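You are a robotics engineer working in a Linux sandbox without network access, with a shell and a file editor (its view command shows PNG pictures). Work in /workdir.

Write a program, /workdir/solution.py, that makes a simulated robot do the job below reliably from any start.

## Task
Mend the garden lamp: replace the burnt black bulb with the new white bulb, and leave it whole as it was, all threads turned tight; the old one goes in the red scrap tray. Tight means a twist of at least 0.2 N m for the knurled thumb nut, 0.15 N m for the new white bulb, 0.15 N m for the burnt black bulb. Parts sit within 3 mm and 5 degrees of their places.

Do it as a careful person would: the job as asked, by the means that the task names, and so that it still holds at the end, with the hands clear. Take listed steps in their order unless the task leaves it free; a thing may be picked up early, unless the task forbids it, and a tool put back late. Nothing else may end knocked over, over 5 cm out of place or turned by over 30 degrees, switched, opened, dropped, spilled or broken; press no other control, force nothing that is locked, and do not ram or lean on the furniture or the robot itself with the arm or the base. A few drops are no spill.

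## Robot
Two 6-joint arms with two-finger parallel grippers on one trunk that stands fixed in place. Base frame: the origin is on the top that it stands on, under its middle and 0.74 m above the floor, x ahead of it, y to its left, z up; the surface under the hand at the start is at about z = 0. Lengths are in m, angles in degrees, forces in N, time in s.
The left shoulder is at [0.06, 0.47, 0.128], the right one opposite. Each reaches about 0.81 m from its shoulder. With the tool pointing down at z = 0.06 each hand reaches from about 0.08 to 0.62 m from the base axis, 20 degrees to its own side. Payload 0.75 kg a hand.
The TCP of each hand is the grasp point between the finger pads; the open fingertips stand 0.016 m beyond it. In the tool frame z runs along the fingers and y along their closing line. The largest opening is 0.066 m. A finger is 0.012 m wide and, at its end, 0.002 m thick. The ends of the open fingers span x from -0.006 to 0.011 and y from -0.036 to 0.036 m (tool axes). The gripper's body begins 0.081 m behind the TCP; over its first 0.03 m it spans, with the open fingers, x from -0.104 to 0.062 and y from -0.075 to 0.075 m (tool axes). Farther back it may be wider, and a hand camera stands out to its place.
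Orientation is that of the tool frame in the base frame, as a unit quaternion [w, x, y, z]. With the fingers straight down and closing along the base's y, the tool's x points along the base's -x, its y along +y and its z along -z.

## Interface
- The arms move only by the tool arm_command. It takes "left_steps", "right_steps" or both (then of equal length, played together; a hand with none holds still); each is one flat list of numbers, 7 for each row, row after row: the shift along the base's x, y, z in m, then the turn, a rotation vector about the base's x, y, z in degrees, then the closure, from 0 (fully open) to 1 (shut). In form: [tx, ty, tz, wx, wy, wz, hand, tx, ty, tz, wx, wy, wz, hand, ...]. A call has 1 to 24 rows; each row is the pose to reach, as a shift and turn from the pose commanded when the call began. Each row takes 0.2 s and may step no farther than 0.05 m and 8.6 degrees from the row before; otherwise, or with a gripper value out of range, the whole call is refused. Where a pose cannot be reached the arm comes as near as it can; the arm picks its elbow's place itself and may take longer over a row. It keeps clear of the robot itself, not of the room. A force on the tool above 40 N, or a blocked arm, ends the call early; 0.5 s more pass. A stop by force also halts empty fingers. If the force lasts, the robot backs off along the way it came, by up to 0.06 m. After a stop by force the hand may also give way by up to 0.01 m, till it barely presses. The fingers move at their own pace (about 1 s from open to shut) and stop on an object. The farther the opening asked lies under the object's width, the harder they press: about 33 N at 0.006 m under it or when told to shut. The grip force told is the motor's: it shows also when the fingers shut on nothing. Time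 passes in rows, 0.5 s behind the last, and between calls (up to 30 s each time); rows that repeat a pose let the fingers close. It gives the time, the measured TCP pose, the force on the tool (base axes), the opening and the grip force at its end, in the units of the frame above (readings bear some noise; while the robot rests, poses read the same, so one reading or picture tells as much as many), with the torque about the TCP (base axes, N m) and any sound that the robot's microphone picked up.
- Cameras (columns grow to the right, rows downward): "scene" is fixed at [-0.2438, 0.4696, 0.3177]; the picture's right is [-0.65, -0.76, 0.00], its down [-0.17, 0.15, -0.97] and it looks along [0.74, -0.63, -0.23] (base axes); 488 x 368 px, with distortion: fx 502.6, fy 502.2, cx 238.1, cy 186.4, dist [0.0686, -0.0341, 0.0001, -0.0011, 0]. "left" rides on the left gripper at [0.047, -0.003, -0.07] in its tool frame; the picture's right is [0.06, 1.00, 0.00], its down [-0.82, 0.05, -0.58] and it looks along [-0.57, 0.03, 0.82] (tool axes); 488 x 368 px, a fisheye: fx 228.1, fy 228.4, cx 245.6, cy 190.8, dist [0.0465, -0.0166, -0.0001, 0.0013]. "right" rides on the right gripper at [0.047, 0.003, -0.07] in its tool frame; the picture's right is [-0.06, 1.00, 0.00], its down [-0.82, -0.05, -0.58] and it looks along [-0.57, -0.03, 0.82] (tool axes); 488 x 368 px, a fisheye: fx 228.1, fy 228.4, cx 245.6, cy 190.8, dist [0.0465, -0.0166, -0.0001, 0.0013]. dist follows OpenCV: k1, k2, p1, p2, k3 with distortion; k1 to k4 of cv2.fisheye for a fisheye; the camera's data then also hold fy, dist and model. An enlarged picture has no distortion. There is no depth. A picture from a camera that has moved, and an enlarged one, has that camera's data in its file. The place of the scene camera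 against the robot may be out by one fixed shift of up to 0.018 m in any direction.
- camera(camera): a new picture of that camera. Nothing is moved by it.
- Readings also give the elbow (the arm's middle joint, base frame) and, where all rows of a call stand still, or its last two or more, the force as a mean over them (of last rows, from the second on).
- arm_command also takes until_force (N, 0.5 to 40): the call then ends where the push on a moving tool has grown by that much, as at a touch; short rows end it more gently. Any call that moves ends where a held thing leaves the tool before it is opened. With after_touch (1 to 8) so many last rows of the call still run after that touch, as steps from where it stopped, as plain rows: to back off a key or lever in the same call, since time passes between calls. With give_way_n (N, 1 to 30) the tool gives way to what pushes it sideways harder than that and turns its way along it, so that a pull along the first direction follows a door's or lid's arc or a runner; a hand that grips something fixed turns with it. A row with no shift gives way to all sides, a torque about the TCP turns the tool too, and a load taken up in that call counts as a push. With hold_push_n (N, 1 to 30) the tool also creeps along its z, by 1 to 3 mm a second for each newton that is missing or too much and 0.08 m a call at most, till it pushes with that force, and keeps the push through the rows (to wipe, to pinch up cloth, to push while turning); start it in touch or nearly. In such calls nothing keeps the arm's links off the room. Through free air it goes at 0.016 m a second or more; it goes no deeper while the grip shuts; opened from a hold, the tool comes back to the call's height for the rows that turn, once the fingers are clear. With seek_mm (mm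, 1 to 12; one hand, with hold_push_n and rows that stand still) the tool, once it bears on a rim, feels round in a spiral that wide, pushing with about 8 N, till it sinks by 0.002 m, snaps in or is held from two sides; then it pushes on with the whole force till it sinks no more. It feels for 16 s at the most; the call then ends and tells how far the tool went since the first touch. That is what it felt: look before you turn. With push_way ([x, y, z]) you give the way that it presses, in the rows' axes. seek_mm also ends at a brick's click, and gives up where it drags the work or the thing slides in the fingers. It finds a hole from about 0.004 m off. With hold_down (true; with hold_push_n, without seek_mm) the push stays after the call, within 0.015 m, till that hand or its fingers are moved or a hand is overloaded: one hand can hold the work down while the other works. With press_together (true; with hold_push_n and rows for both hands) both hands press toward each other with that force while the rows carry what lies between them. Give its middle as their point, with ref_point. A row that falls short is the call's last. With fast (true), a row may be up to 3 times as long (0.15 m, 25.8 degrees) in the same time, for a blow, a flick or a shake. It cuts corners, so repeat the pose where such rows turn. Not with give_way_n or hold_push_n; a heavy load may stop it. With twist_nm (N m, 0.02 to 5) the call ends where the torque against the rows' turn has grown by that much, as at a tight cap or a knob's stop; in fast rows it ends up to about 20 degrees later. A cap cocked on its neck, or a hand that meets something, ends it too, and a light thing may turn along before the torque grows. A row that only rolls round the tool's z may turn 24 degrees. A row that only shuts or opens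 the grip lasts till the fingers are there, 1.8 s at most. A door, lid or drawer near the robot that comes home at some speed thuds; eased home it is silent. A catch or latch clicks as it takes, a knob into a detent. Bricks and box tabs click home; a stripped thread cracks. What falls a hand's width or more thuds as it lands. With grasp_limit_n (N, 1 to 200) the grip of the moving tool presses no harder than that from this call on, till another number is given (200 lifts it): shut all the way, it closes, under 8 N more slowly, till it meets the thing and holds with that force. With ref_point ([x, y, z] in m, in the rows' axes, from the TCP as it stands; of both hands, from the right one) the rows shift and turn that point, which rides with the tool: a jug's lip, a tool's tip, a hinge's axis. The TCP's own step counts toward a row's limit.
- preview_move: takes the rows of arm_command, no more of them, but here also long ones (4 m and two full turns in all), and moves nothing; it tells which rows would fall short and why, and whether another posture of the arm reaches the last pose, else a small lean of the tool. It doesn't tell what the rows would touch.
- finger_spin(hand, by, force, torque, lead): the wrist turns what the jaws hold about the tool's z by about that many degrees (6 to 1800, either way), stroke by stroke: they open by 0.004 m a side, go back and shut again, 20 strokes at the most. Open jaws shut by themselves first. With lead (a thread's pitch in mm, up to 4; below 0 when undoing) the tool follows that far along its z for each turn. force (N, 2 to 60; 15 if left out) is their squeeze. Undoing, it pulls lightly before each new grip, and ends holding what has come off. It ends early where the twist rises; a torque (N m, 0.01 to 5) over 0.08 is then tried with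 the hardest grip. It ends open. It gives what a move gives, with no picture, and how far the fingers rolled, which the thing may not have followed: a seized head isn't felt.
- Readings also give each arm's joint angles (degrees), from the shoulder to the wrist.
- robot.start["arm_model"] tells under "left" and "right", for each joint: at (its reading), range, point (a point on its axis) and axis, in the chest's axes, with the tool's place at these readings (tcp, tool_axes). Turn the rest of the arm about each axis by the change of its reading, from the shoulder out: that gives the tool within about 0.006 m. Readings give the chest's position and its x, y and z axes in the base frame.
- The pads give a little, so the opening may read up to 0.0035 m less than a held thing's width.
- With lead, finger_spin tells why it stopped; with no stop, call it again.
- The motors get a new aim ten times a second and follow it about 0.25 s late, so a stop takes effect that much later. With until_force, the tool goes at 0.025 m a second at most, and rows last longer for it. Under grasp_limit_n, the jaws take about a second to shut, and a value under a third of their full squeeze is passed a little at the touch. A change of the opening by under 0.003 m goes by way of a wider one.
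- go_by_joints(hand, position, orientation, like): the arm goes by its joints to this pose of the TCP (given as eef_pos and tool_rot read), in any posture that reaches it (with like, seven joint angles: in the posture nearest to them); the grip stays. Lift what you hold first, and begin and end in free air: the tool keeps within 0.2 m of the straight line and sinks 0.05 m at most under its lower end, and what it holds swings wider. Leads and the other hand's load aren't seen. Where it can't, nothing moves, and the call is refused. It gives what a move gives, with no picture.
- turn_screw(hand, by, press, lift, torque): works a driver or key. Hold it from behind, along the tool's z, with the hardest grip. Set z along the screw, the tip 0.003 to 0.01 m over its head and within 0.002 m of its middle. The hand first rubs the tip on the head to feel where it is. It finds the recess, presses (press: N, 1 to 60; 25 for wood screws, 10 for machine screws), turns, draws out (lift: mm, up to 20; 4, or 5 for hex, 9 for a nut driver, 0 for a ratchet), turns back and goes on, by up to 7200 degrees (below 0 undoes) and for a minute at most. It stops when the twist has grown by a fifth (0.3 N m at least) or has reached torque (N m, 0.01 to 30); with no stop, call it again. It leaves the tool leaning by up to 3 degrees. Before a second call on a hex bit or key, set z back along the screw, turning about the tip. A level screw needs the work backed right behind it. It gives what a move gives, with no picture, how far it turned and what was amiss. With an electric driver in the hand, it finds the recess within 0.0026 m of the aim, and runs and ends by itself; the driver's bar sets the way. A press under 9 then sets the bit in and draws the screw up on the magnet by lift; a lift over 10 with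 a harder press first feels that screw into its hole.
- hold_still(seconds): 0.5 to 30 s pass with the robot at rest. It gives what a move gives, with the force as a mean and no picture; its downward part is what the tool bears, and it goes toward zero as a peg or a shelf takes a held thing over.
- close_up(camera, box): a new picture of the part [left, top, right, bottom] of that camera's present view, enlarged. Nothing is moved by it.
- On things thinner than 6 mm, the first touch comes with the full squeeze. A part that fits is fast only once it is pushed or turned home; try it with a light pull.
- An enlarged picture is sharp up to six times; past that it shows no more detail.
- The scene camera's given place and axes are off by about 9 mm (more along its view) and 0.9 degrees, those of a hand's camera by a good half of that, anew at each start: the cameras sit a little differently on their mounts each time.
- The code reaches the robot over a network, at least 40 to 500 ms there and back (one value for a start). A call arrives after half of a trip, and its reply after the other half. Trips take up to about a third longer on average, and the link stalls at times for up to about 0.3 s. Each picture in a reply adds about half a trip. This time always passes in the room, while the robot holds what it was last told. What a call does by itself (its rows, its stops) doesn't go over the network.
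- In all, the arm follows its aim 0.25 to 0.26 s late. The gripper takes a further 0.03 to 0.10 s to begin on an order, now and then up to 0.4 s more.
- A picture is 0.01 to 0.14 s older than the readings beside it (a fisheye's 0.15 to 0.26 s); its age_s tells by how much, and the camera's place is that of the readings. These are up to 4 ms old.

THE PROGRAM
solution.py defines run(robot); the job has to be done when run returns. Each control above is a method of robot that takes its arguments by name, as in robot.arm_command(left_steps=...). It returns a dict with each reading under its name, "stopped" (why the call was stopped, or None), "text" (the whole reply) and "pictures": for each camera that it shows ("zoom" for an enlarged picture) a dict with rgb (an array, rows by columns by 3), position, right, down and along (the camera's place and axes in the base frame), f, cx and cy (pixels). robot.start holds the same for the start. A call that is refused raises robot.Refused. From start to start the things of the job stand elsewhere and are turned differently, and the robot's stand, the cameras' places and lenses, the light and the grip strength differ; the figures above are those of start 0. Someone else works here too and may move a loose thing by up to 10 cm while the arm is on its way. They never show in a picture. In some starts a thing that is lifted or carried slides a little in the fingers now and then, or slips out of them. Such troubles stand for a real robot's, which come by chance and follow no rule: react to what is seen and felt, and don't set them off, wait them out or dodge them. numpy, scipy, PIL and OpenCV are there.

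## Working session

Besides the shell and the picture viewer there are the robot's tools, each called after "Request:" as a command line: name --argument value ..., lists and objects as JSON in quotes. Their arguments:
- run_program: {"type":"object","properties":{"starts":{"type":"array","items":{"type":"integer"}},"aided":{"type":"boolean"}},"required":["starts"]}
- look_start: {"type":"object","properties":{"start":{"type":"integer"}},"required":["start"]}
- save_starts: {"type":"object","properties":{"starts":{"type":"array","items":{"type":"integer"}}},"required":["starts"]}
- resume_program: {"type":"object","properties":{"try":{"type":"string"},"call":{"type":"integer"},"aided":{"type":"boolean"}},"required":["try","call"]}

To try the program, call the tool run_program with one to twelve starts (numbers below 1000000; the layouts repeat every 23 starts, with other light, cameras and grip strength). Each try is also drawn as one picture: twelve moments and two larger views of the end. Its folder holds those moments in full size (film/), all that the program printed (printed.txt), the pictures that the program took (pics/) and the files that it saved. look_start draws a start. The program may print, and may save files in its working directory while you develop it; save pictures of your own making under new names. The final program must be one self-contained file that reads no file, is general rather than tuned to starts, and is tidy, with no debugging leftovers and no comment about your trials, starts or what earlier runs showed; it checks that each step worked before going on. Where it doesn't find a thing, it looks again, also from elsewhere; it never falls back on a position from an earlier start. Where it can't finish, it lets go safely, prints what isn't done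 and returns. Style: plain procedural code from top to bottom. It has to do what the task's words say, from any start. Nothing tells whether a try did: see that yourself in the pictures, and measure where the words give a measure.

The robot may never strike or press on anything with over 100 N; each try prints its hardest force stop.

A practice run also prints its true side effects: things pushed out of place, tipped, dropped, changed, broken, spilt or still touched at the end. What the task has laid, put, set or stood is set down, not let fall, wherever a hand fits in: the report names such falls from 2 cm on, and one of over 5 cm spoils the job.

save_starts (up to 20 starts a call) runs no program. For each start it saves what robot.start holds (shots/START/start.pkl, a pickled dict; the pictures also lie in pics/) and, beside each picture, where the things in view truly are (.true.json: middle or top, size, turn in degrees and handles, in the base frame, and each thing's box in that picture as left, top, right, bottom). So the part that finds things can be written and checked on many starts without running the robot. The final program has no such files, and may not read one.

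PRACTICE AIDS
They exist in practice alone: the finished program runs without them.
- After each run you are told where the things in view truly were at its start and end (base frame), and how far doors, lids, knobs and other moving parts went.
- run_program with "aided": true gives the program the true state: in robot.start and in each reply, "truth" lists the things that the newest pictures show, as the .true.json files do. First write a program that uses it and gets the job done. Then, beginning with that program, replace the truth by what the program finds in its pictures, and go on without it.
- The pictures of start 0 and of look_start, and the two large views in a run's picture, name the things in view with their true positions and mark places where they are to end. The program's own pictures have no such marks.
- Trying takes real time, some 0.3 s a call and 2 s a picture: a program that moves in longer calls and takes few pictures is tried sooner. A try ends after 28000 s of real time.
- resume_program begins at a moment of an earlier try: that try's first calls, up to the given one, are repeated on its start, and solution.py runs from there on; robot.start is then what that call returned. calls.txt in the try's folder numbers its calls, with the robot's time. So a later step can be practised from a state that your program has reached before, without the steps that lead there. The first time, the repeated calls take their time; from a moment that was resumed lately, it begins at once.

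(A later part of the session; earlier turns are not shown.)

View /workdir/v/m0.png

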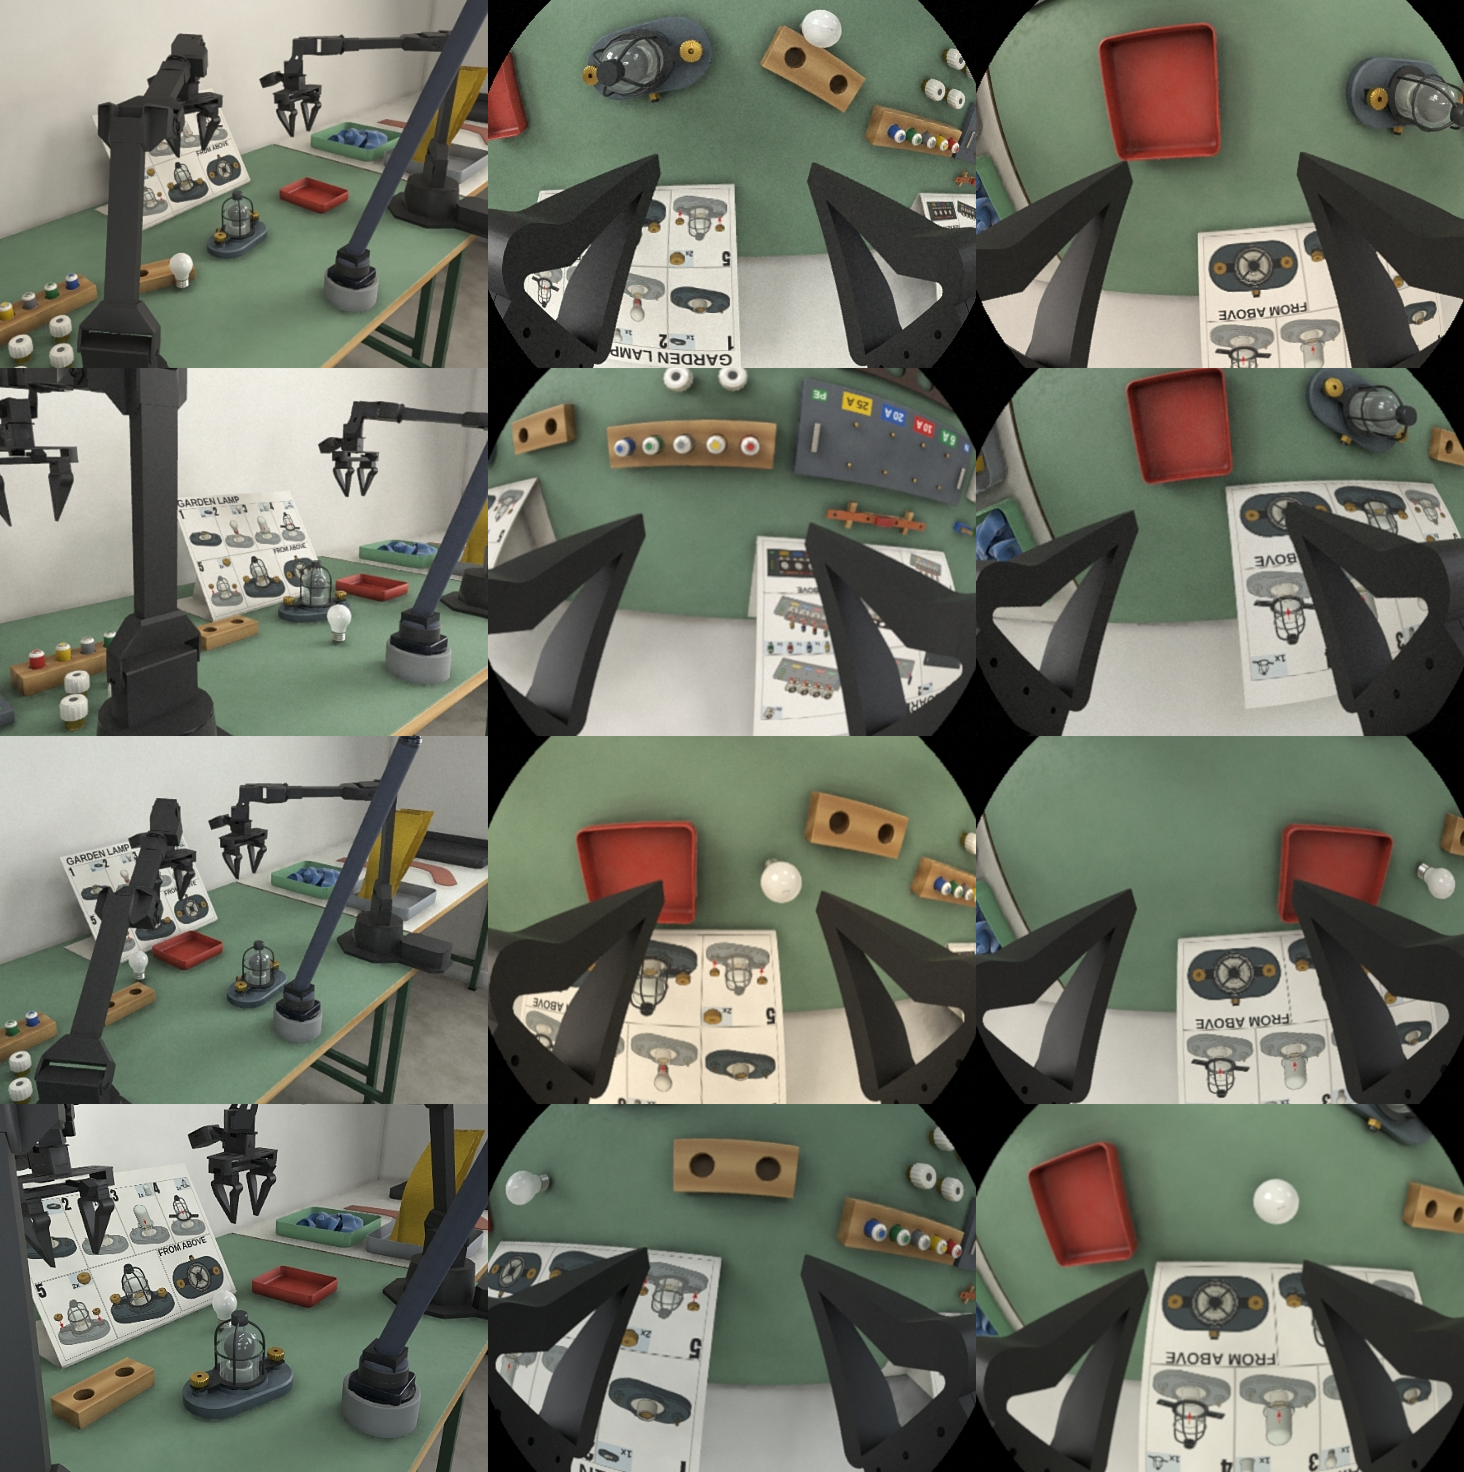

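```bash
cd /workdir; cat > solution.py <<'E'
import numpy as np, pickle
from scipy.spatial.transform import Rotation as Rot
def R_of(q): return Rot.from_quat([q[1],q[2],q[3],q[0]])
def run(robot):
    s=robot.start
    print([k for k in dir(robot) if not k.startswith('_')])
    r=robot.close_up(camera='scene',box=[10,90,260,290])
    print(r['text']); print(r.keys(), {k:{a:b for a,b in v.items() if a!='rgb'} for k,v in r['pictures'].items()})
    r=robot.close_up(camera='scene',box=[210,175,325,275])
    r=robot.close_up(camera='scene',box=[240,268,335,345])
    r=robot.close_up(camera='scene',box=[20,110,140,200])
    r=robot.close_up(camera='scene',box=[120,100,240,190])
    r=robot.close_up(camera='scene',box=[20,180,140,270])
    r=robot.close_up(camera='scene',box=[130,170,250,260])
    rows=[]
    for i in range(1,9): rows+=[0,0.2*i/8,0,0,0,0,0]
    r=robot.arm_command(left_steps=rows)
    print(r['text']); print(r.keys(), r['pictures'].keys())
    rows=[]
    for i in range(1,9): rows+=[0.06*i/8,0.11*i/8,-0.15*i/8,0,0,0,0]
    r=robot.arm_command(right_steps=rows)
    print(r['text']); print(r.keys(), r['pictures'].keys())
    r=robot.camera(camera='right')
    print(r['text']); print(r.keys(), r['pictures'].keys())
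    r=robot.close_up(camera='right',box=[150,20,350,220])
    print(r['text']); print(r.keys(), {k:{a:(b if a!='rgb' else b.shape) for a,b in v.items()} for k,v in r['pictures'].items()})
    r=robot.hold_still(seconds=1)
    print(r['text'])
    r=robot.preview_move(right_steps=[0,0,0,0,0,170,0])
    print(r)
    r=robot.arm_command(right_steps=[0,0,0,0,0,0,1])
    print(r['text'])
    r=robot.camera(camera='right')
E
```

```text
(no output)
```

Request:
run_program --starts '[0]' --aided true

```text
start 0: the program ran to its end; ended at 10 s after 15 calls; force stops 0; side effects: none; picture: runs/003_start0/film.png
truly, at the start (base frame, m): cast lamp body middle [0.371, -0.11, 0.024], turned -123.0 degrees; lamp glass middle [0.365, -0.108, 0.064], turned -123.0 degrees; wire lamp guard middle [0.365, -0.108, 0.078], turned -123.0 degrees; new white bulb middle [0.157, 0.06, 0.038], turned -25.0 degrees; knurled thumb nut middle [0.401, -0.052, 0.04], turned -123.0 degrees; knurled thumb nut middle [0.329, -0.163, 0.04], turned -123.0 degrees; burnt black bulb middle [0.365, -0.108, 0.059], turned -123.0 degrees; red scrap tray top [0.32, -0.32, 0.004], turned -90.0 degrees; bulb block middle [0.33, 0.195, 0.014], turned -90.0 degrees; leaflet middle [0.583, 0.012, 0.133], turned -92.0 degrees; red scrap tray middle [0.32, -0.32, 0.015], turned -90.0 degrees; blue cartridge fuse middle [0.38, 0.372, 0.03], turned -90.0 degrees
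truly, at the end (base frame, m): cast lamp body middle [0.371, -0.11, 0.024], turned -123.0 degrees; lamp glass middle [0.365, -0.108, 0.064], turned -123.0 degrees; wire lamp guard middle [0.365, -0.108, 0.078], turned -123.0 degrees; new white bulb middle [0.157, 0.06, 0.038], turned -25.0 degrees; knurled thumb nut middle [0.401, -0.052, 0.04], turned -123.0 degrees; knurled thumb nut middle [0.329, -0.163, 0.04], turned -123.0 degrees; burnt black bulb middle [0.365, -0.108, 0.059], turned -123.0 degrees; red scrap tray top [0.32, -0.32, 0.004], turned -90.0 degrees; bulb block middle [0.33, 0.195, 0.014], turned -90.0 degrees; red scrap tray middle [0.32, -0.32, 0.015], turned -90.0 degrees; leaflet middle [0.583, 0.012, 0.133], turned -92.0 degrees; blue cartridge fuse middle [0.38, 0.372, 0.03], turned -90.0 degrees; green cartridge fuse middle [0.38, 0.413, 0.03], turned -90.0 degrees; porcelain screw cap middle [0.293, 0.443, 0.019], turned -90.0 degrees; grey cartridge fuse middle [0.38, 0.454, 0.03], turned -90.0 degrees; fuse rack middle [0.38, 0.454, 0.015], turned -90.0 degrees
052, 0.04], 'size': [0.026, 0.026, 0.015], 'yaw': -123.0, 'tilt': 0, 'foot_top_z': [0.033, 0.048]}, {'name': 'knurled thumb nut', 'centre': [0.329, -0.163, 0.04], 'size': [0.026, 0.026, 0.015], 'yaw': -123.0, 'tilt': 0, 'foot_top_z': [0.033, 0.048]}, {'name': 'burnt black bulb', 'centre': [0.365, -0.108, 0.059], 'size': [0.044, 0.045, 0.076], 'yaw': -123.0, 'tilt': 0, 'foot_top_z': [0.021, 0.097]}, {'name': 'red scrap tray', 'top': [0.32, -0.32, 0.004], 'size': [0.12, 0.14], 'yaw': -90.0}, {'name': 'bulb block', 'centre': [0.33, 0.195, 0.014], 'size': [0.136, 0.06, 0.027], 'yaw': -90.0, 'tilt': 0, 'foot_top_z': [0.0, 0.027]}, {'name': 'red scrap tray', 'centre': [0.32, -0.32, 0.015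], 'size': [0.13, 0.15, 0.03], 'yaw': -90.0, 'tilt': 0, 'foot_top_z': [0.0, 0.03]}, {'name': 'blue cartridge fuse', 'centre': [0.38, 0.372, 0.03], 'size': [0.021, 0.022, 0.05], 'yaw': -90.0, 'tilt': 0, 'foot_top_z': [0.005, 0.055]}, {'name': 'leaflet', 'centre': [0.583, 0.012, 0.133], 'size': [0.42, 0.193, 0.265], 'yaw': -92.0, 'tilt': 0, 'foot_top_z': [0.0, 0.265]}, {'name': 'green cartridge fuse', 'centre': [0.38, 0.413, 0.03], 'size': [0.021, 0.022, 0.05], 'yaw': -90.0, 'tilt': 0, 'foot_top_z': [0.005, 0.055]}, {'name': 'porcelain screw cap', 'centre': [0.293, 0.443, 0.019], 'size': [0.034, 0.034, 0.038], 'yaw': -90.0, 'tilt': 0, 'foot_top_z': [0.0, 0.038]}, {'name': 'grey cartridge fuse', 'centre': [0.38, 0.454, 0.03], 'size': [0.021, 0.022, 0.05], 'yaw': -90.0, 'tilt': 0, 'foot_top_z': [0.005, 0.055]}, {'name': 'fuse rack', 'centre': [0.38, 0.454, 0.015], 'size': [0.228, 0.06, 0.03], 'yaw': -90.0, 'tilt': 0, 'foot_top_z': [0.0, 0.03]}], 'pictures': {}}
time: 9.4
left_eef_pos: [0.2901, 0.2264, 0.2624]
left_tool_rot: [-0.009, 0.002, 1.0, 0.008]
left_force: [4.8, -6.4, 3.8]
left_mean force: [5.07, -5.59, 3.55]
left_torque: [0.17, 0.05, -0.03]
left_finger_gap: 0.066
left_grasp_force: 0.0
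left_joint angles: [46.6, -3.5, 0.0, 87.5, 0.1, 97.3, 46.3]
left_elbow: [0.0879, 0.44, 0.431]
right_eef_pos: [0.3382, -0.1082, 0.1723]
right_tool_rot: [-0.004, 0.002, 1.0, -0.007]
right_force: [-4.4, -6.2, -2.9]
right_mean force: [-5.01, -7.05, -2.34]
right_torque: [0.13, -0.05, 0.02]
right_finger_gap: 0.0
right_grasp_force: 25.4
right_joint angles: [52.5, 20.3, 0.0, 72.9, -0.1, 87.8, 52.7]
right_elbow: [0.157, -0.3429, 0.3891]
right joints allow a turn about the tool's z of: [120.0, -220.0]
chest position: [0.0001, -0.0001, 0.128]
chest axes: [[1.0, 0.0, 0.0], [0.0, 1.0, 0.0], [0.0, 0.0, 1.0]]
```

```bash
cd /workdir; ls runs/003_start0 runs/003_start0/pics; cat runs/003_start0/calls.txt; cut -c1-420 runs/003_start0/printed.txt | grep -v "^left_\|^chest" | head -90
```

```text
runs/003_start0:
calls.txt
film
film.png
pics
printed.txt
solution.py

runs/003_start0/pics:
000_left.json
000_left.png
000_right.json
000_right.png
000_scene.json
000_scene.png
001_zoom.json
001_zoom.png
002_zoom.json
002_zoom.png
003_zoom.json
003_zoom.png
004_zoom.json
004_zoom.png
005_zoom.json
005_zoom.png
006_zoom.json
006_zoom.png
007_zoom.json
007_zoom.png
011_right.json
011_right.png
012_zoom.json
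012_zoom.png
016_right.json
016_right.png
1 0.1 s close_up
2 0.3 s close_up
3 0.4 s close_up
4 0.6 s close_up
5 0.8 s close_up
6 1.0 s close_up
7 1.1 s close_up
8 3.4 s arm_command
9 5.7 s arm_command
10 5.8 s camera
11 6.0 s close_up
12 7.7 s hold_still
13 7.8 s preview_move
14 9.4 s arm_command
15 9.5 s camera
['Refused', 'start']
1.87 times; it has an f, cx and cy of its own
dict_keys(['stopped', 'text', '1.87 times; it has an f, cx and cy of its own', 'truth', 'pictures']) {'zoom': {'position': array([-0.2438,  0.4696,  0.3177]), 'right': array([-0.6473, -0.7623,  0.    ]), 'down': array([-0.1748,  0.1484, -0.9734]), 'along': array([ 0.7419, -0.63  , -0.2293]), 'f': 937.4, 'cx': 433.3, 'cy': 179.4, 'age_s': 0.053}}
time: 3.4
right_eef_pos: [0.2802, -0.2168, 0.324]
right_tool_rot: [-0.003, 0.002, 1.0, -0.006]
right_force: [1.1, 0.7, 1.6]
right_torque: [-0.1, 0.06, 0.0]
right_finger_gap: 0.066
right_grasp_force: 0.0
right_joint angles: [49.1, -1.1, 0.0, 72.8, -0.1, 109.1, 49.2]
right_elbow: [0.0951, -0.43, 0.4291]
left joints allow a turn about the tool's z of: [220.0, -120.0]
dict_keys(['stopped', 'text', 'time', 'left_eef_pos', 'left_tool_rot', 'left_force', 'left_torque', 'left_finger_gap', 'left_grasp_force', 'left_joint angles', 'left_elbow', 'right_eef_pos', 'right_tool_rot', 'right_force', 'right_torque', 'right_finger_gap', 'right_grasp_force', 'right_joint angles', 'right_elbow', "left joints allow a turn about the tool's z of", 'chest position', 'chest axes', 'truth', 'pictures']
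time: 5.7
right_eef_pos: [0.3369, -0.1103, 0.1729]
right_tool_rot: [-0.005, 0.002, 1.0, -0.008]
right_force: [-5.7, -7.2, -3.1]
right_torque: [-0.16, 0.19, 0.03]
right_finger_gap: 0.066
right_grasp_force: 0.0
right_joint angles: [52.4, 19.9, 0.0, 73.3, -0.1, 87.8, 52.7]
right_elbow: [0.1569, -0.3449, 0.3899]
right joints allow a turn about the tool's z of: [120.0, -220.0]
dict_keys(['stopped', 'text', 'time', 'left_eef_pos', 'left_tool_rot', 'left_force', 'left_torque', 'left_finger_gap', 'left_grasp_force', 'left_joint angles', 'left_elbow', 'right_eef_pos', 'right_tool_rot', 'right_force', 'right_torque', 'right_finger_gap', 'right_grasp_force', 'right_joint angles', 'right_elbow', "right joints allow a turn about the tool's z of", 'chest position', 'chest axes', 'truth', 'pictures'
taken
dict_keys(['stopped', 'text', 'taken', 'truth', 'pictures']) dict_keys(['right'])
1.87 times; it has an f, cx and cy of its own
dict_keys(['stopped', 'text', '1.87 times; it has an f, cx and cy of its own', 'truth', 'pictures']) {'zoom': {'position': array([ 0.2908, -0.1055,  0.2437]), 'right': array([ 0.064 ,  0.9979, -0.0155]), 'down': array([ 0.8224, -0.0439,  0.5673]), 'along': array([ 0.5654, -0.0491, -0.8234]), 'f': 427.4, 'cx': 231.3, 'cy': 424.0, 'age_s': 0.208, 'rgb': (488, 488, 3)}}
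time: 7.7
right_eef_pos: [0.3377, -0.1094, 0.1728]
right_tool_rot: [-0.004, 0.002, 1.0, -0.008]
right_force: [-5.4, -7.5, -0.7]
right_mean force: [-5.82, -8.11, -1.94]
right_torque: [-0.2, 0.16, -0.01]
right_finger_gap: 0.066
right_grasp_force: 0.1
right_joint angles: [52.5, 20.0, 0.0, 73.2, -0.1, 87.8, 52.7]
right_elbow: [0.1569, -0.3441, 0.389]
{'stopped': None, 'text': 'every row is in reach', 'every row is in reach': '', 'truth': [{'name': 'cast lamp body', 'centre': [0.371, -0.11, 0.024], 'size': [0.174, 0.109, 0.047], 'yaw': -123.0, 'tilt': 0, 'foot_top_z': [0.0, 0.047]}, {'name': 'lamp glass', 'centre': [0.365, -0.108, 0.064], 'size': [0.068, 0.067, 0.087], 'yaw': -123.0, 'tilt': 0, 'foot_top_z': [0.021, 0.108]}, {'name': 'wire lamp guard', 'centre': [
time: 9.4
right_eef_pos: [0.3382, -0.1082, 0.1723]
right_tool_rot: [-0.004, 0.002, 1.0, -0.007]
right_force: [-4.4, -6.2, -2.9]
right_mean force: [-5.01, -7.05, -2.34]
right_torque: [0.13, -0.05, 0.02]
right_finger_gap: 0.0
right_grasp_force: 25.4
right_joint angles: [52.5, 20.3, 0.0, 72.9, -0.1, 87.8, 52.7]
right_elbow: [0.157, -0.3429, 0.3891]
right joints allow a turn about the tool's z of: [120.0, -220.0]
```

```bash
cd /workdir; cat > mont.py <<'E'
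import sys,cv2,numpy as np
def mont(files,out,cols=3,w=488,h=None,label=True):
    ims=[]
    for f in files:
        im=cv2.imread(f) if isinstance(f,str) else f
        s=w/im.shape[1]
        if h: s=min(s,h/im.shape[0])
        im=cv2.resize(im,None,fx=s,fy=s,interpolation=cv2.INTER_AREA if s<1 else cv2.INTER_CUBIC)
        if label and isinstance(f,str): cv2.putText(im,f.split('/')[-1][:-4],(4,14),0,0.45,(0,255,255),1)
        ims.append(im)
    H=max(i.shape[0] for i in ims)
    ims=[cv2.copyMakeBorder(i,0,H-i.shape[0],0,w-i.shape[1],0) for i in ims]
    while len(ims)%cols: ims.append(np.zeros_like(ims[0]))
    cv2.imwrite(out,np.vstack([np.hstack(ims[i:i+cols]) for i in range(0,len(ims),cols)]))
if __name__=='__main__':
    mont(sys.argv[4:],sys.argv[1],int(sys.argv[2]),int(sys.argv[3]))
E
P=runs/003_start0/pics; python3 mont.py v/a.png 3 488 $P/00[2-7]_zoom.png $P/011_right.png $P/012_zoom.png $P/016_right.png
```

```text
(no output)
```

View /workdir/v/a.png

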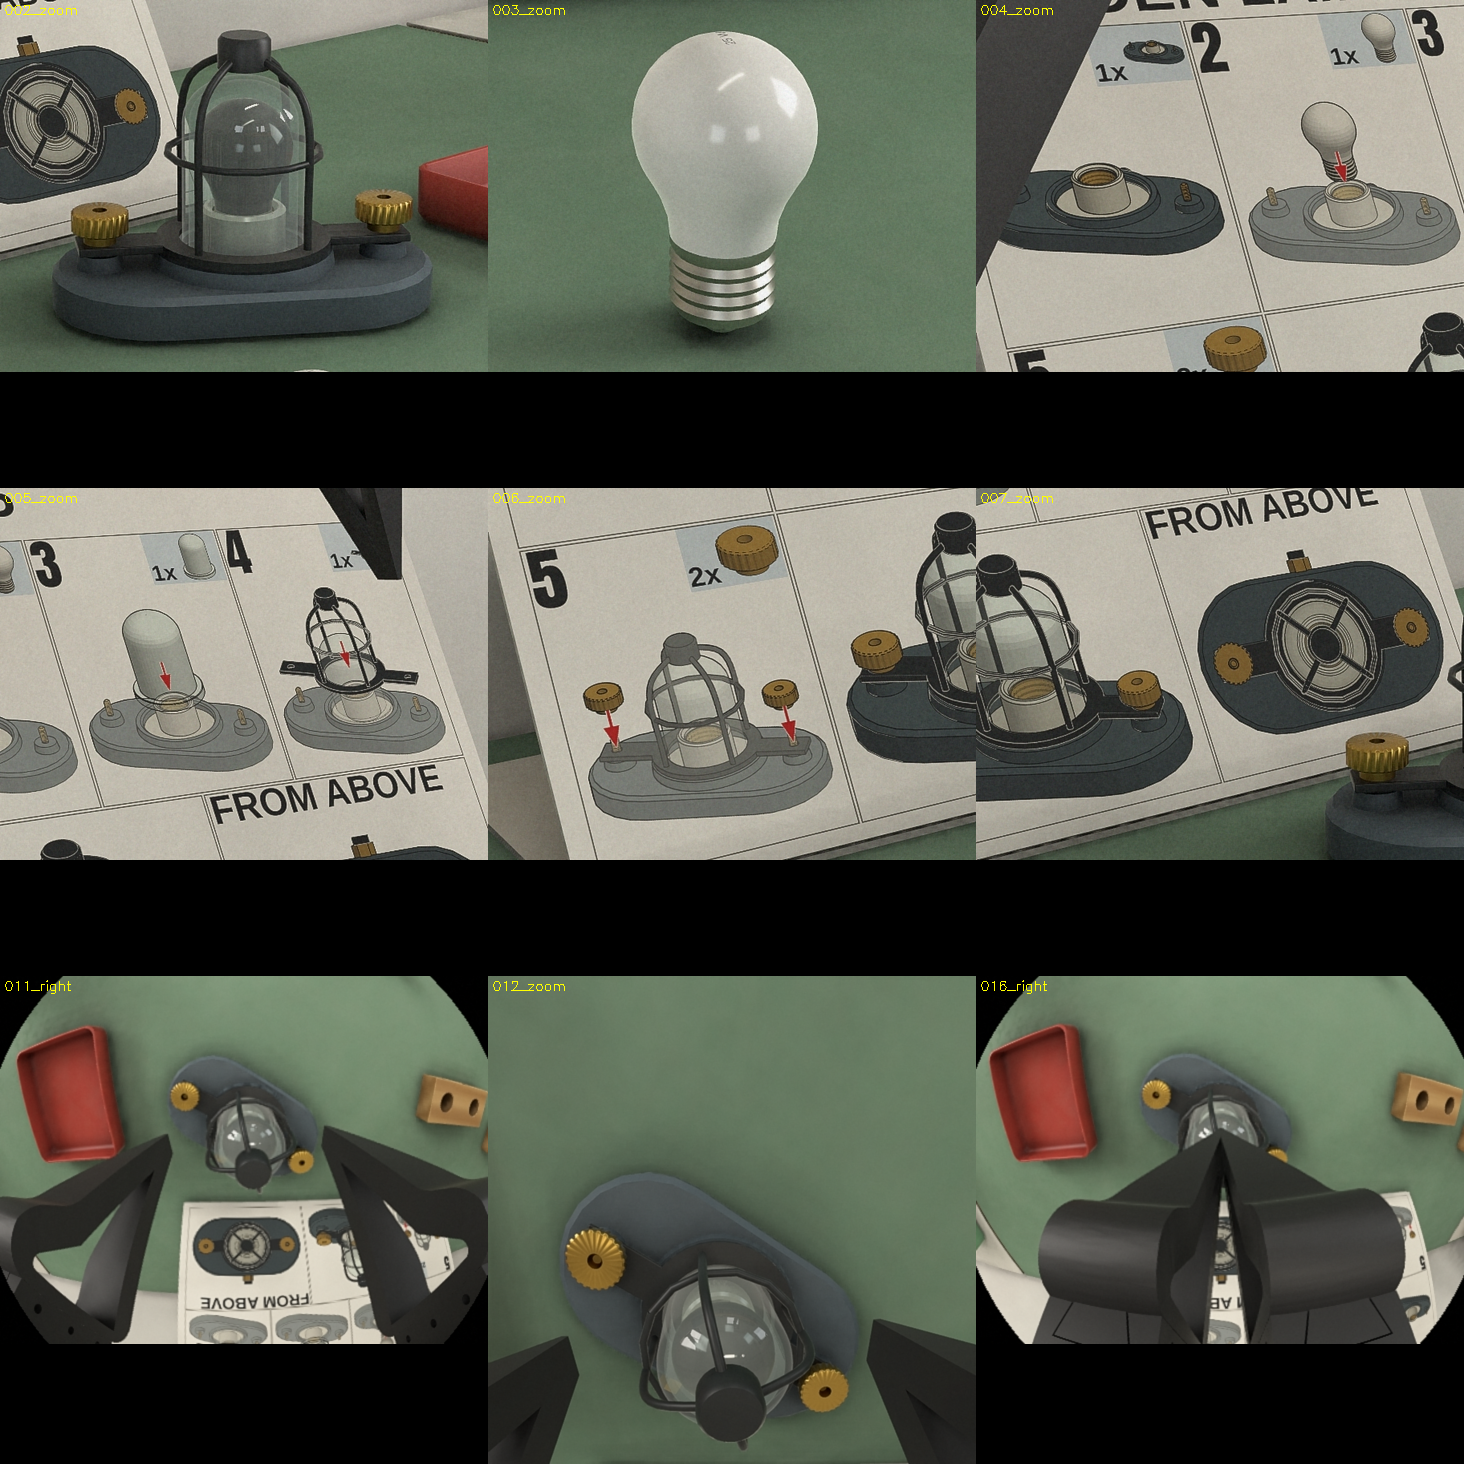

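```bash
cd /workdir; cat > solution.py <<'E'
import numpy as np, pickle, time
from scipy.spatial.transform import Rotation as Rot
def R_of(q): return Rot.from_quat([q[1],q[2],q[3],q[0]])
def run(robot):
    t0=time.time()
    s=robot.start
    cmd={h:[np.array(s[h+'_eef_pos']),R_of(s[h+'_tool_rot'])] for h in ('left','right')}
    def go(h,p,R=None,g=0,**kw):
        p0,R0=cmd[h]; R=R0 if R is None else R
        d=np.array(p)-p0; w=np.degrees((R*R0.inv()).as_rotvec())
        n=int(max(np.linalg.norm(d)/0.03,np.linalg.norm(w)/8))+1
        rows=[]
        for i in range(1,n+1): rows+=list(d*i/n)+list(w*i/n)+[g]
        r=robot.arm_command(**{h+'_steps':[float(x) for x in rows]},**kw)
        cmd[h]=[np.array(p),R]
        show(h,r,'go')
        return r
    def show(h,r,tag):
        e=np.array(r[h+'_eef_pos'])-cmd[h][0]; w=np.degrees((R_of(r[h+'_tool_rot'])*cmd[h][1].inv()).as_rotvec())
        print(tag,r['time'],'err',(e*1000).round(1),w.round(1),'F',r[h+'_force'],r[h+'_torque'],r[h+'_joint angles'],r['stopped'],round(time.time()-t0,1))
    down=lambda yaw:Rot.from_euler('z',yaw,degrees=True)*Rot.from_quat([0,1,0,0])
    go('left',[0.29,0.3,0.26])
    go('right',[0.34,-0.11,0.17],down(0))
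    for k in (1,1,2,2,4,4,8): show('right',robot.hold_still(seconds=k),'hold')
    go('right',[0.30,-0.2,0.12],down(0))
    for k in (1,1,2,2,4,4,8): show('right',robot.hold_still(seconds=k),'hold')
    for d in ([0.001,0,0],[0.001,0,0],[0.002,0,0],[-0.002,0,0],[-0.002,0,0],[0,0.002,0],[0,-0.002,0],[0,0,0.002],[0,0,-0.002],[0,0,-0.002]):
        print(d)
        go('right',cmd['right'][0]+d)
        show('right',robot.hold_still(seconds=2),'hold')
    # dither test
    for tgt in ([0.34,-0.11,0.17],[0.30,-0.2,0.12]):
        go('right',tgt,down(0))
        rows=[]
        for a in (8,-7,6,-5,4,-3,2,-1,0):
            rows+=[a*0.0005,a*0.001,a*0.0007,0,0,0,0]
        show('right',robot.arm_command(right_steps=rows),'dither')
        for k in (1,4): show('right',robot.hold_still(seconds=k),'hold')
    t=time.time(); robot.camera(camera='right'); print('pic',time.time()-t)
    t=time.time(); robot.close_up(camera='right',box=[100,50,380,330]); print('zoom',time.time()-t)
E
```

```text
(no output)
```

Request:
run_program --starts '[0]'

```text
start 0: the program ran to its end; ended at 114 s after 47 calls; force stops 0; side effects: none; picture: runs/004_start0/film.png
truly, at the start (base frame, m): cast lamp body middle [0.371, -0.11, 0.024], turned -123.0 degrees; lamp glass middle [0.365, -0.108, 0.064], turned -123.0 degrees; wire lamp guard middle [0.365, -0.108, 0.078], turned -123.0 degrees; new white bulb middle [0.157, 0.06, 0.038], turned -25.0 degrees; knurled thumb nut middle [0.401, -0.052, 0.04], turned -123.0 degrees; knurled thumb nut middle [0.329, -0.163, 0.04], turned -123.0 degrees; burnt black bulb middle [0.365, -0.108, 0.059], turned -123.0 degrees; red scrap tray top [0.32, -0.32, 0.004], turned -90.0 degrees; bulb block middle [0.33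, 0.195, 0.014], turned -90.0 degrees; leaflet middle [0.583, 0.012, 0.133], turned -92.0 degrees; red scrap tray middle [0.32, -0.32, 0.015], turned -90.0 degrees; blue cartridge fuse middle [0.38, 0.372, 0.03], turned -90.0 degrees
truly, at the end (base frame, m): cast lamp body middle [0.371, -0.11, 0.024], turned -123.0 degrees; lamp glass middle [0.365, -0.108, 0.064], turned -123.0 degrees; wire lamp guard middle [0.365, -0.108, 0.078], turned -123.0 degrees; new white bulb middle [0.157, 0.06, 0.038], turned -25.0 degrees; knurled thumb nut middle [0.401, -0.052, 0.04], turned -123.0 degrees; knurled thumb nut middle [0.329, -0.163, 0.04], turned -123.0 degrees; burnt black bulb middle [0.365, -0.108, 0.059], turned -123.0 degrees; red scrap tray top [0.32, -0.32, 0.004], turned -90.0 degrees; red scrap tray middle [0.32, -0.32, 0.015], turned -90.0 degrees; blue cartridge fuse middle [0.38, 0.372, 0.03], turned -90.0 degrees; green cartridge fuse middle [0.38, 0.413, 0.03], turned -90.0 degrees; bulb block middle [0.33, 0.195, 0.014], turned -90.0 degrees; porcelain screw cap middle [0.293, 0.443, 0.019], turned -90.0 degrees; grey cartridge fuse middle [0.38, 0.454, 0.03], turned -90.0 degrees; porcelain screw cap middle [0.225, 0.477, 0.019], turned -90.0 degrees; fuse rack middle [0.38, 0.454, 0.015], turned -90.0 degrees
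.7, -0.1, 69.9, 48.3] None 54.9
hold 79.3 err [-1.4 -3.5 -3.1] [-0.6  0.3  0.1] F [1.8, 1.0, -0.6] [-0.09, 0.06, 0.01] [48.5, 4.1, 0.0, 106.7, -0.1, 69.9, 48.3] None 56.5
[0, -0.002, 0]
go 80.2 err [-1.5 -1.5 -3.1] [-0.6  0.3  0.1] F [4.6, 4.4, -0.6] [-0.05, 0.03, -0.01] [48.5, 4.1, 0.0, 106.7, -0.1, 69.9, 48.4] None 57.6
hold 82.8 err [-1.6 -1.6 -3. ] [-0.6  0.3  0.1] F [3.4, 3.6, -0.4] [-0.05, 0.02, 0.01] [48.5, 4.1, 0.0, 106.7, -0.1, 69.9, 48.3] None 59.1
[0, 0, 0.002]
go 83.6 err [-1.6 -1.6 -5. ] [-0.6  0.3  0.1] F [2.3, 3.6, -2.4] [0.12, -0.12, -0.01] [48.5, 4.0, 0.0, 106.7, -0.1, 69.9, 48.3] None 59.6
hold 86.2 err [-1.7 -1.7 -4.8] [-0.5  0.3  0.1] F [3.0, 2.4, -0.8] [0.13, -0.09, 0.0] [48.5, 4.0, 0.0, 106.7, -0.1, 69.9, 48.3] None 61.0
[0, 0, -0.002]
go 87.0 err [-1.9 -1.7 -2.7] [-0.5  0.3  0.1] F [4.5, 4.5, 0.8] [-0.21, 0.18, -0.02] [48.5, 4.0, 0.0, 106.7, -0.1, 69.9, 48.3] None 62.3
hold 89.6 err [-2.  -1.9 -2.8] [-0.5  0.3  0.1] F [4.0, 4.5, 0.9] [-0.15, 0.13, 0.01] [48.5, 4.0, 0.0, 106.8, -0.1, 69.9, 48.3] None 63.7
[0, 0, -0.002]
go 90.5 err [-1.6 -1.5 -0.9] [-0.3  0.2  0.1] F [4.8, 4.4, 2.6] [-0.23, 0.18, 0.01] [48.5, 4.0, 0.0, 106.8, -0.1, 69.7, 48.3] None 64.2
hold 93.1 err [-1.8 -1.7 -1.1] [-0.3  0.2  0.1] F [2.9, 3.9, 1.3] [-0.16, 0.15, 0.01] [48.5, 3.9, 0.0, 106.9, -0.1, 69.6, 48.3] None 66.1
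go 94.5 err [-3.3 -3.2 -2.9] [-0.2  0.   0.1] F [-5.8, -8.5, -2.2] [0.17, -0.07, -0.01] [52.2, 18.9, 0.0, 76.1, -0.1, 85.3, 52.1] None 67.8
dither 96.9 err [-1.3 -1.3 -6.7] [-0.7  0.3  0.2] F [0.7, 1.3, -1.5] [0.22, -0.09, -0.05] [52.2, 19.9, 0.0, 75.3, -0.1, 85.7, 52.0] None 69.6
hold 98.5 err [-1.3 -1.3 -6.4] [-0.7  0.3  0.2] F [0.7, 1.4, -2.0] [0.18, -0.09, 0.01] [52.2, 19.9, 0.0, 75.2, -0.1, 85.7, 52.0] None 70.7
hold 103.2 err [-1.4 -1.5 -5.8] [-0.6  0.3  0.2] F [0.4, 1.0, -1.2] [0.12, -0.06, -0.01] [52.2, 19.8, 0.0, 75.2, -0.1, 85.7, 52.0] None 73.6
go 104.6 err [-1.8 -1.2 -3.2] [-0.7  0.3  0.2] F [5.7, 7.4, -0.6] [-0.15, 0.12, -0.01] [48.6, 4.3, 0.0, 106.5, -0.1, 70.1, 48.4] None 74.5
dither 107.0 err [-2.2 -2.8 -2. ] [-0.6  0.3  0.2] F [2.5, 2.6, -0.2] [-0.07, 0.06, 0.0] [48.4, 3.8, 0.0, 106.8, -0.1, 70.1, 48.2] None 77.3
hold 108.6 err [-2.2 -2.8 -1.9] [-0.6  0.3  0.2] F [1.2, 2.5, -0.1] [-0.07, 0.06, 0.01] [48.4, 3.8, 0.0, 106.8, -0.1, 70.1, 48.2] None 78.6
hold 113.2 err [-2.1 -2.7 -1.6] [-0.6  0.3  0.2] F [3.5, 1.5, -0.1] [-0.07, 0.07, 0.01] [48.4, 3.8, 0.0, 106.8, -0.1, 70.0, 48.2] None 80.9
pic 1.5877013206481934
zoom 1.033116340637207
```

```bash
cd /workdir; cat $(ls -d runs/* | tail -1)/printed.txt
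```

```text
go 2.6 err [1.8 0.6 6.4] [-0.2  0.3  0.1] F [5.7, -4.4, 4.6] [0.11, -0.05, -0.01] [36.1, -12.6, 0.0, 96.5, 0.1, 97.2, 35.9] None 2.8
go 4.6 err [-3.7 -2.9 -3.1] [-0.6  0.3  0.1] F [-5.8, -7.7, -1.9] [-0.13, 0.15, 0.03] [52.3, 19.2, 0.0, 75.7, -0.1, 85.8, 52.2] None 4.8
hold 6.2 err [-3.4 -2.4 -3.1] [-0.5  0.2  0.1] F [-5.5, -8.0, -1.4] [-0.12, 0.22, 0.01] [52.3, 19.2, 0.0, 75.6, -0.1, 85.7, 52.2] None 6.3
hold 7.9 err [-3.5 -2.  -3.2] [-0.3  0.2  0.1] F [-5.5, -8.3, -1.7] [-0.14, 0.15, -0.02] [52.3, 19.2, 0.0, 75.6, -0.1, 85.7, 52.2] None 7.9
hold 10.5 err [-3.4 -1.7 -3.1] [-0.3  0.1  0.1] F [-4.6, -5.9, -0.6] [-0.08, 0.14, 0.03] [52.4, 19.3, 0.0, 75.5, -0.1, 85.7, 52.2] None 9.5
hold 13.1 err [-3.1 -1.4 -3.1] [-0.3  0.1  0.1] F [-4.1, -4.7, -0.7] [-0.12, 0.14, 0.0] [52.4, 19.3, 0.0, 75.4, -0.1, 85.7, 52.2] None 10.9
hold 17.7 err [-3.  -1.  -3.2] [-0.3  0.1  0.1] F [-1.7, -4.6, -0.6] [-0.11, 0.07, -0.01] [52.4, 19.3, 0.0, 75.4, -0.1, 85.6, 52.2] None 15.6
hold 22.3 err [-2.8 -0.7 -3.1] [-0.3  0.   0.1] F [-2.3, -2.8, -0.6] [-0.05, 0.09, 0.0] [52.4, 19.4, 0.0, 75.3, -0.1, 85.6, 52.2] None 18.4
hold 30.9 err [-2.7 -0.3 -3.4] [-0.3  0.   0.1] F [-1.6, -2.4, -0.3] [0.0, 0.04, 0.01] [52.4, 19.5, 0.0, 75.2, -0.1, 85.6, 52.2] None 23.3
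go 32.4 err [-1.9  3.3 -4.3] [-0.8  0.5  0.1] F [5.8, 7.7, 0.5] [-0.19, 0.11, -0.03] [49.0, 4.9, 0.0, 105.8, -0.2, 70.1, 48.9] None 24.8
hold 34.0 err [-2.8  2.4 -4.3] [-0.8  0.5  0.1] F [6.0, 6.6, 0.4] [-0.23, 0.14, -0.01] [49.0, 4.7, 0.0, 106.1, -0.2, 70.0, 48.9] None 25.8
hold 35.6 err [-2.8  2.2 -4.3] [-0.8  0.5  0.1] F [5.7, 7.7, -0.9] [-0.19, 0.08, -0.01] [49.0, 4.7, 0.0, 106.2, -0.2, 70.0, 48.9] None 27.4
hold 38.2 err [-2.9  2.1 -4.2] [-0.7  0.5  0.1] F [5.7, 6.2, -0.3] [-0.13, 0.12, -0.01] [49.0, 4.6, 0.0, 106.2, -0.2, 70.0, 48.9] None 29.0
hold 40.8 err [-3.   1.9 -4.1] [-0.7  0.5  0.1] F [4.9, 5.7, -1.0] [-0.14, 0.09, -0.01] [49.0, 4.6, 0.0, 106.3, -0.2, 70.0, 48.9] None 31.2
hold 45.5 err [-3.2  1.7 -4.1] [-0.7  0.5  0.1] F [3.5, 3.9, -1.4] [-0.08, 0.07, 0.0] [49.0, 4.5, 0.0, 106.3, -0.1, 69.9, 48.9] None 34.0
hold 50.1 err [-3.2  1.6 -3.8] [-0.6  0.3  0.1] F [3.0, 3.7, -0.9] [-0.06, 0.06, 0.01] [49.0, 4.4, 0.0, 106.4, -0.1, 69.9, 48.9] None 37.3
hold 58.7 err [-3.2  1.7 -3.1] [-0.6  0.3  0.1] F [1.8, 3.9, -1.3] [-0.04, 0.0, -0.01] [49.0, 4.3, 0.0, 106.4, -0.1, 69.9, 48.9] None 41.7
[0.001, 0, 0]
go 59.5 err [-3.4  0.9 -3. ] [-0.5  0.3  0.2] F [-0.1, 1.3, -1.6] [0.03, -0.05, -0.02] [48.8, 4.3, 0.0, 106.4, -0.1, 69.9, 48.6] None 42.7
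hold 62.1 err [-3.2  1.  -2.7] [-0.5  0.2  0.2] F [0.5, 1.5, -1.4] [0.02, -0.01, -0.01] [48.8, 4.3, 0.0, 106.4, -0.1, 69.9, 48.6] None 45.0
[0.001, 0, 0]
go 62.9 err [-3.6  0.5 -2.9] [-0.5  0.2  0.2] F [-0.4, 0.8, -2.2] [0.11, -0.09, -0.01] [48.7, 4.3, 0.0, 106.4, -0.1, 69.9, 48.5] None 45.5
hold 65.6 err [-3.5  0.5 -2.6] [-0.5  0.2  0.2] F [-0.6, 0.7, -2.3] [0.05, -0.08, 0.0] [48.7, 4.3, 0.0, 106.4, -0.1, 69.9, 48.5] None 46.9
[0.002, 0, 0]
go 66.4 err [-4.  -0.9 -2.4] [-0.5  0.2  0.2] F [-1.0, -0.2, -2.5] [0.12, -0.13, 0.01] [48.4, 4.2, 0.0, 106.4, -0.1, 69.9, 48.1] None 48.0
hold 69.0 err [-3.8 -0.9 -2.1] [-0.5  0.1  0.2] F [-0.5, -0.1, -1.8] [0.1, -0.12, -0.01] [48.3, 4.2, 0.0, 106.3, -0.1, 69.9, 48.1] None 49.5
[-0.002, 0, 0]
go 69.8 err [-1.8 -0.9 -2.1] [-0.5  0.1  0.2] F [2.0, 3.0, 0.3] [-0.07, 0.01, 0.0] [48.3, 4.2, 0.0, 106.3, -0.1, 69.9, 48.1] None 50.0
hold 72.4 err [-1.8 -1.  -2.1] [-0.5  0.1  0.2] F [3.0, 2.2, 0.2] [-0.06, 0.01, -0.02] [48.3, 4.2, 0.0, 106.3, -0.1, 69.9, 48.1] None 51.4
[-0.002, 0, 0]
go 73.3 err [-0.7 -1.8 -3.4] [-0.6  0.2  0.2] F [6.1, 6.5, 0.6] [-0.16, 0.07, 0.03] [48.3, 4.2, 0.0, 106.6, -0.1, 69.9, 48.2] None 52.5
hold 75.9 err [-0.9 -2.  -3.4] [-0.6  0.2  0.2] F [5.4, 5.6, 0.3] [-0.1, 0.11, 0.03] [48.3, 4.1, 0.0, 106.7, -0.1, 69.9, 48.2] None 54.1
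[0, 0.002, 0]
go 76.7 err [-1.4 -3.6 -3.3] [-0.6  0.3  0.1] F [1.8, 1.9, -0.3] [-0.1, 0.09, 0.01] [48.5, 4.1, 0.0, 106.7, -0.1, 69.9, 48.3] None 54.9
hold 79.3 err [-1.4 -3.5 -3.1] [-0.6  0.3  0.1] F [1.8, 1.0, -0.6] [-0.09, 0.06, 0.01] [48.5, 4.1, 0.0, 106.7, -0.1, 69.9, 48.3] None 56.5
[0, -0.002, 0]
go 80.2 err [-1.5 -1.5 -3.1] [-0.6  0.3  0.1] F [4.6, 4.4, -0.6] [-0.05, 0.03, -0.01] [48.5, 4.1, 0.0, 106.7, -0.1, 69.9, 48.4] None 57.6
hold 82.8 err [-1.6 -1.6 -3. ] [-0.6  0.3  0.1] F [3.4, 3.6, -0.4] [-0.05, 0.02, 0.01] [48.5, 4.1, 0.0, 106.7, -0.1, 69.9, 48.3] None 59.1
[0, 0, 0.002]
go 83.6 err [-1.6 -1.6 -5. ] [-0.6  0.3  0.1] F [2.3, 3.6, -2.4] [0.12, -0.12, -0.01] [48.5, 4.0, 0.0, 106.7, -0.1, 69.9, 48.3] None 59.6
hold 86.2 err [-1.7 -1.7 -4.8] [-0.5  0.3  0.1] F [3.0, 2.4, -0.8] [0.13, -0.09, 0.0] [48.5, 4.0, 0.0, 106.7, -0.1, 69.9, 48.3] None 61.0
[0, 0, -0.002]
go 87.0 err [-1.9 -1.7 -2.7] [-0.5  0.3  0.1] F [4.5, 4.5, 0.8] [-0.21, 0.18, -0.02] [48.5, 4.0, 0.0, 106.7, -0.1, 69.9, 48.3] None 62.3
hold 89.6 err [-2.  -1.9 -2.8] [-0.5  0.3  0.1] F [4.0, 4.5, 0.9] [-0.15, 0.13, 0.01] [48.5, 4.0, 0.0, 106.8, -0.1, 69.9, 48.3] None 63.7
[0, 0, -0.002]
go 90.5 err [-1.6 -1.5 -0.9] [-0.3  0.2  0.1] F [4.8, 4.4, 2.6] [-0.23, 0.18, 0.01] [48.5, 4.0, 0.0, 106.8, -0.1, 69.7, 48.3] None 64.2
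hold 93.1 err [-1.8 -1.7 -1.1] [-0.3  0.2  0.1] F [2.9, 3.9, 1.3] [-0.16, 0.15, 0.01] [48.5, 3.9, 0.0, 106.9, -0.1, 69.6, 48.3] None 66.1
go 94.5 err [-3.3 -3.2 -2.9] [-0.2  0.   0.1] F [-5.8, -8.5, -2.2] [0.17, -0.07, -0.01] [52.2, 18.9, 0.0, 76.1, -0.1, 85.3, 52.1] None 67.8
dither 96.9 err [-1.3 -1.3 -6.7] [-0.7  0.3  0.2] F [0.7, 1.3, -1.5] [0.22, -0.09, -0.05] [52.2, 19.9, 0.0, 75.3, -0.1, 85.7, 52.0] None 69.6
hold 98.5 err [-1.3 -1.3 -6.4] [-0.7  0.3  0.2] F [0.7, 1.4, -2.0] [0.18, -0.09, 0.01] [52.2, 19.9, 0.0, 75.2, -0.1, 85.7, 52.0] None 70.7
hold 103.2 err [-1.4 -1.5 -5.8] [-0.6  0.3  0.2] F [0.4, 1.0, -1.2] [0.12, -0.06, -0.01] [52.2, 19.8, 0.0, 75.2, -0.1, 85.7, 52.0] None 73.6
go 104.6 err [-1.8 -1.2 -3.2] [-0.7  0.3  0.2] F [5.7, 7.4, -0.6] [-0.15, 0.12, -0.01] [48.6, 4.3, 0.0, 106.5, -0.1, 70.1, 48.4] None 74.5
dither 107.0 err [-2.2 -2.8 -2. ] [-0.6  0.3  0.2] F [2.5, 2.6, -0.2] [-0.07, 0.06, 0.0] [48.4, 3.8, 0.0, 106.8, -0.1, 70.1, 48.2] None 77.3
hold 108.6 err [-2.2 -2.8 -1.9] [-0.6  0.3  0.2] F [1.2, 2.5, -0.1] [-0.07, 0.06, 0.01] [48.4, 3.8, 0.0, 106.8, -0.1, 70.1, 48.2] None 78.6
hold 113.2 err [-2.1 -2.7 -1.6] [-0.6  0.3  0.2] F [3.5, 1.5, -0.1] [-0.07, 0.07, 0.01] [48.4, 3.8, 0.0, 106.8, -0.1, 70.0, 48.2] None 80.9
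pic 1.5877013206481934
zoom 1.033116340637207
```

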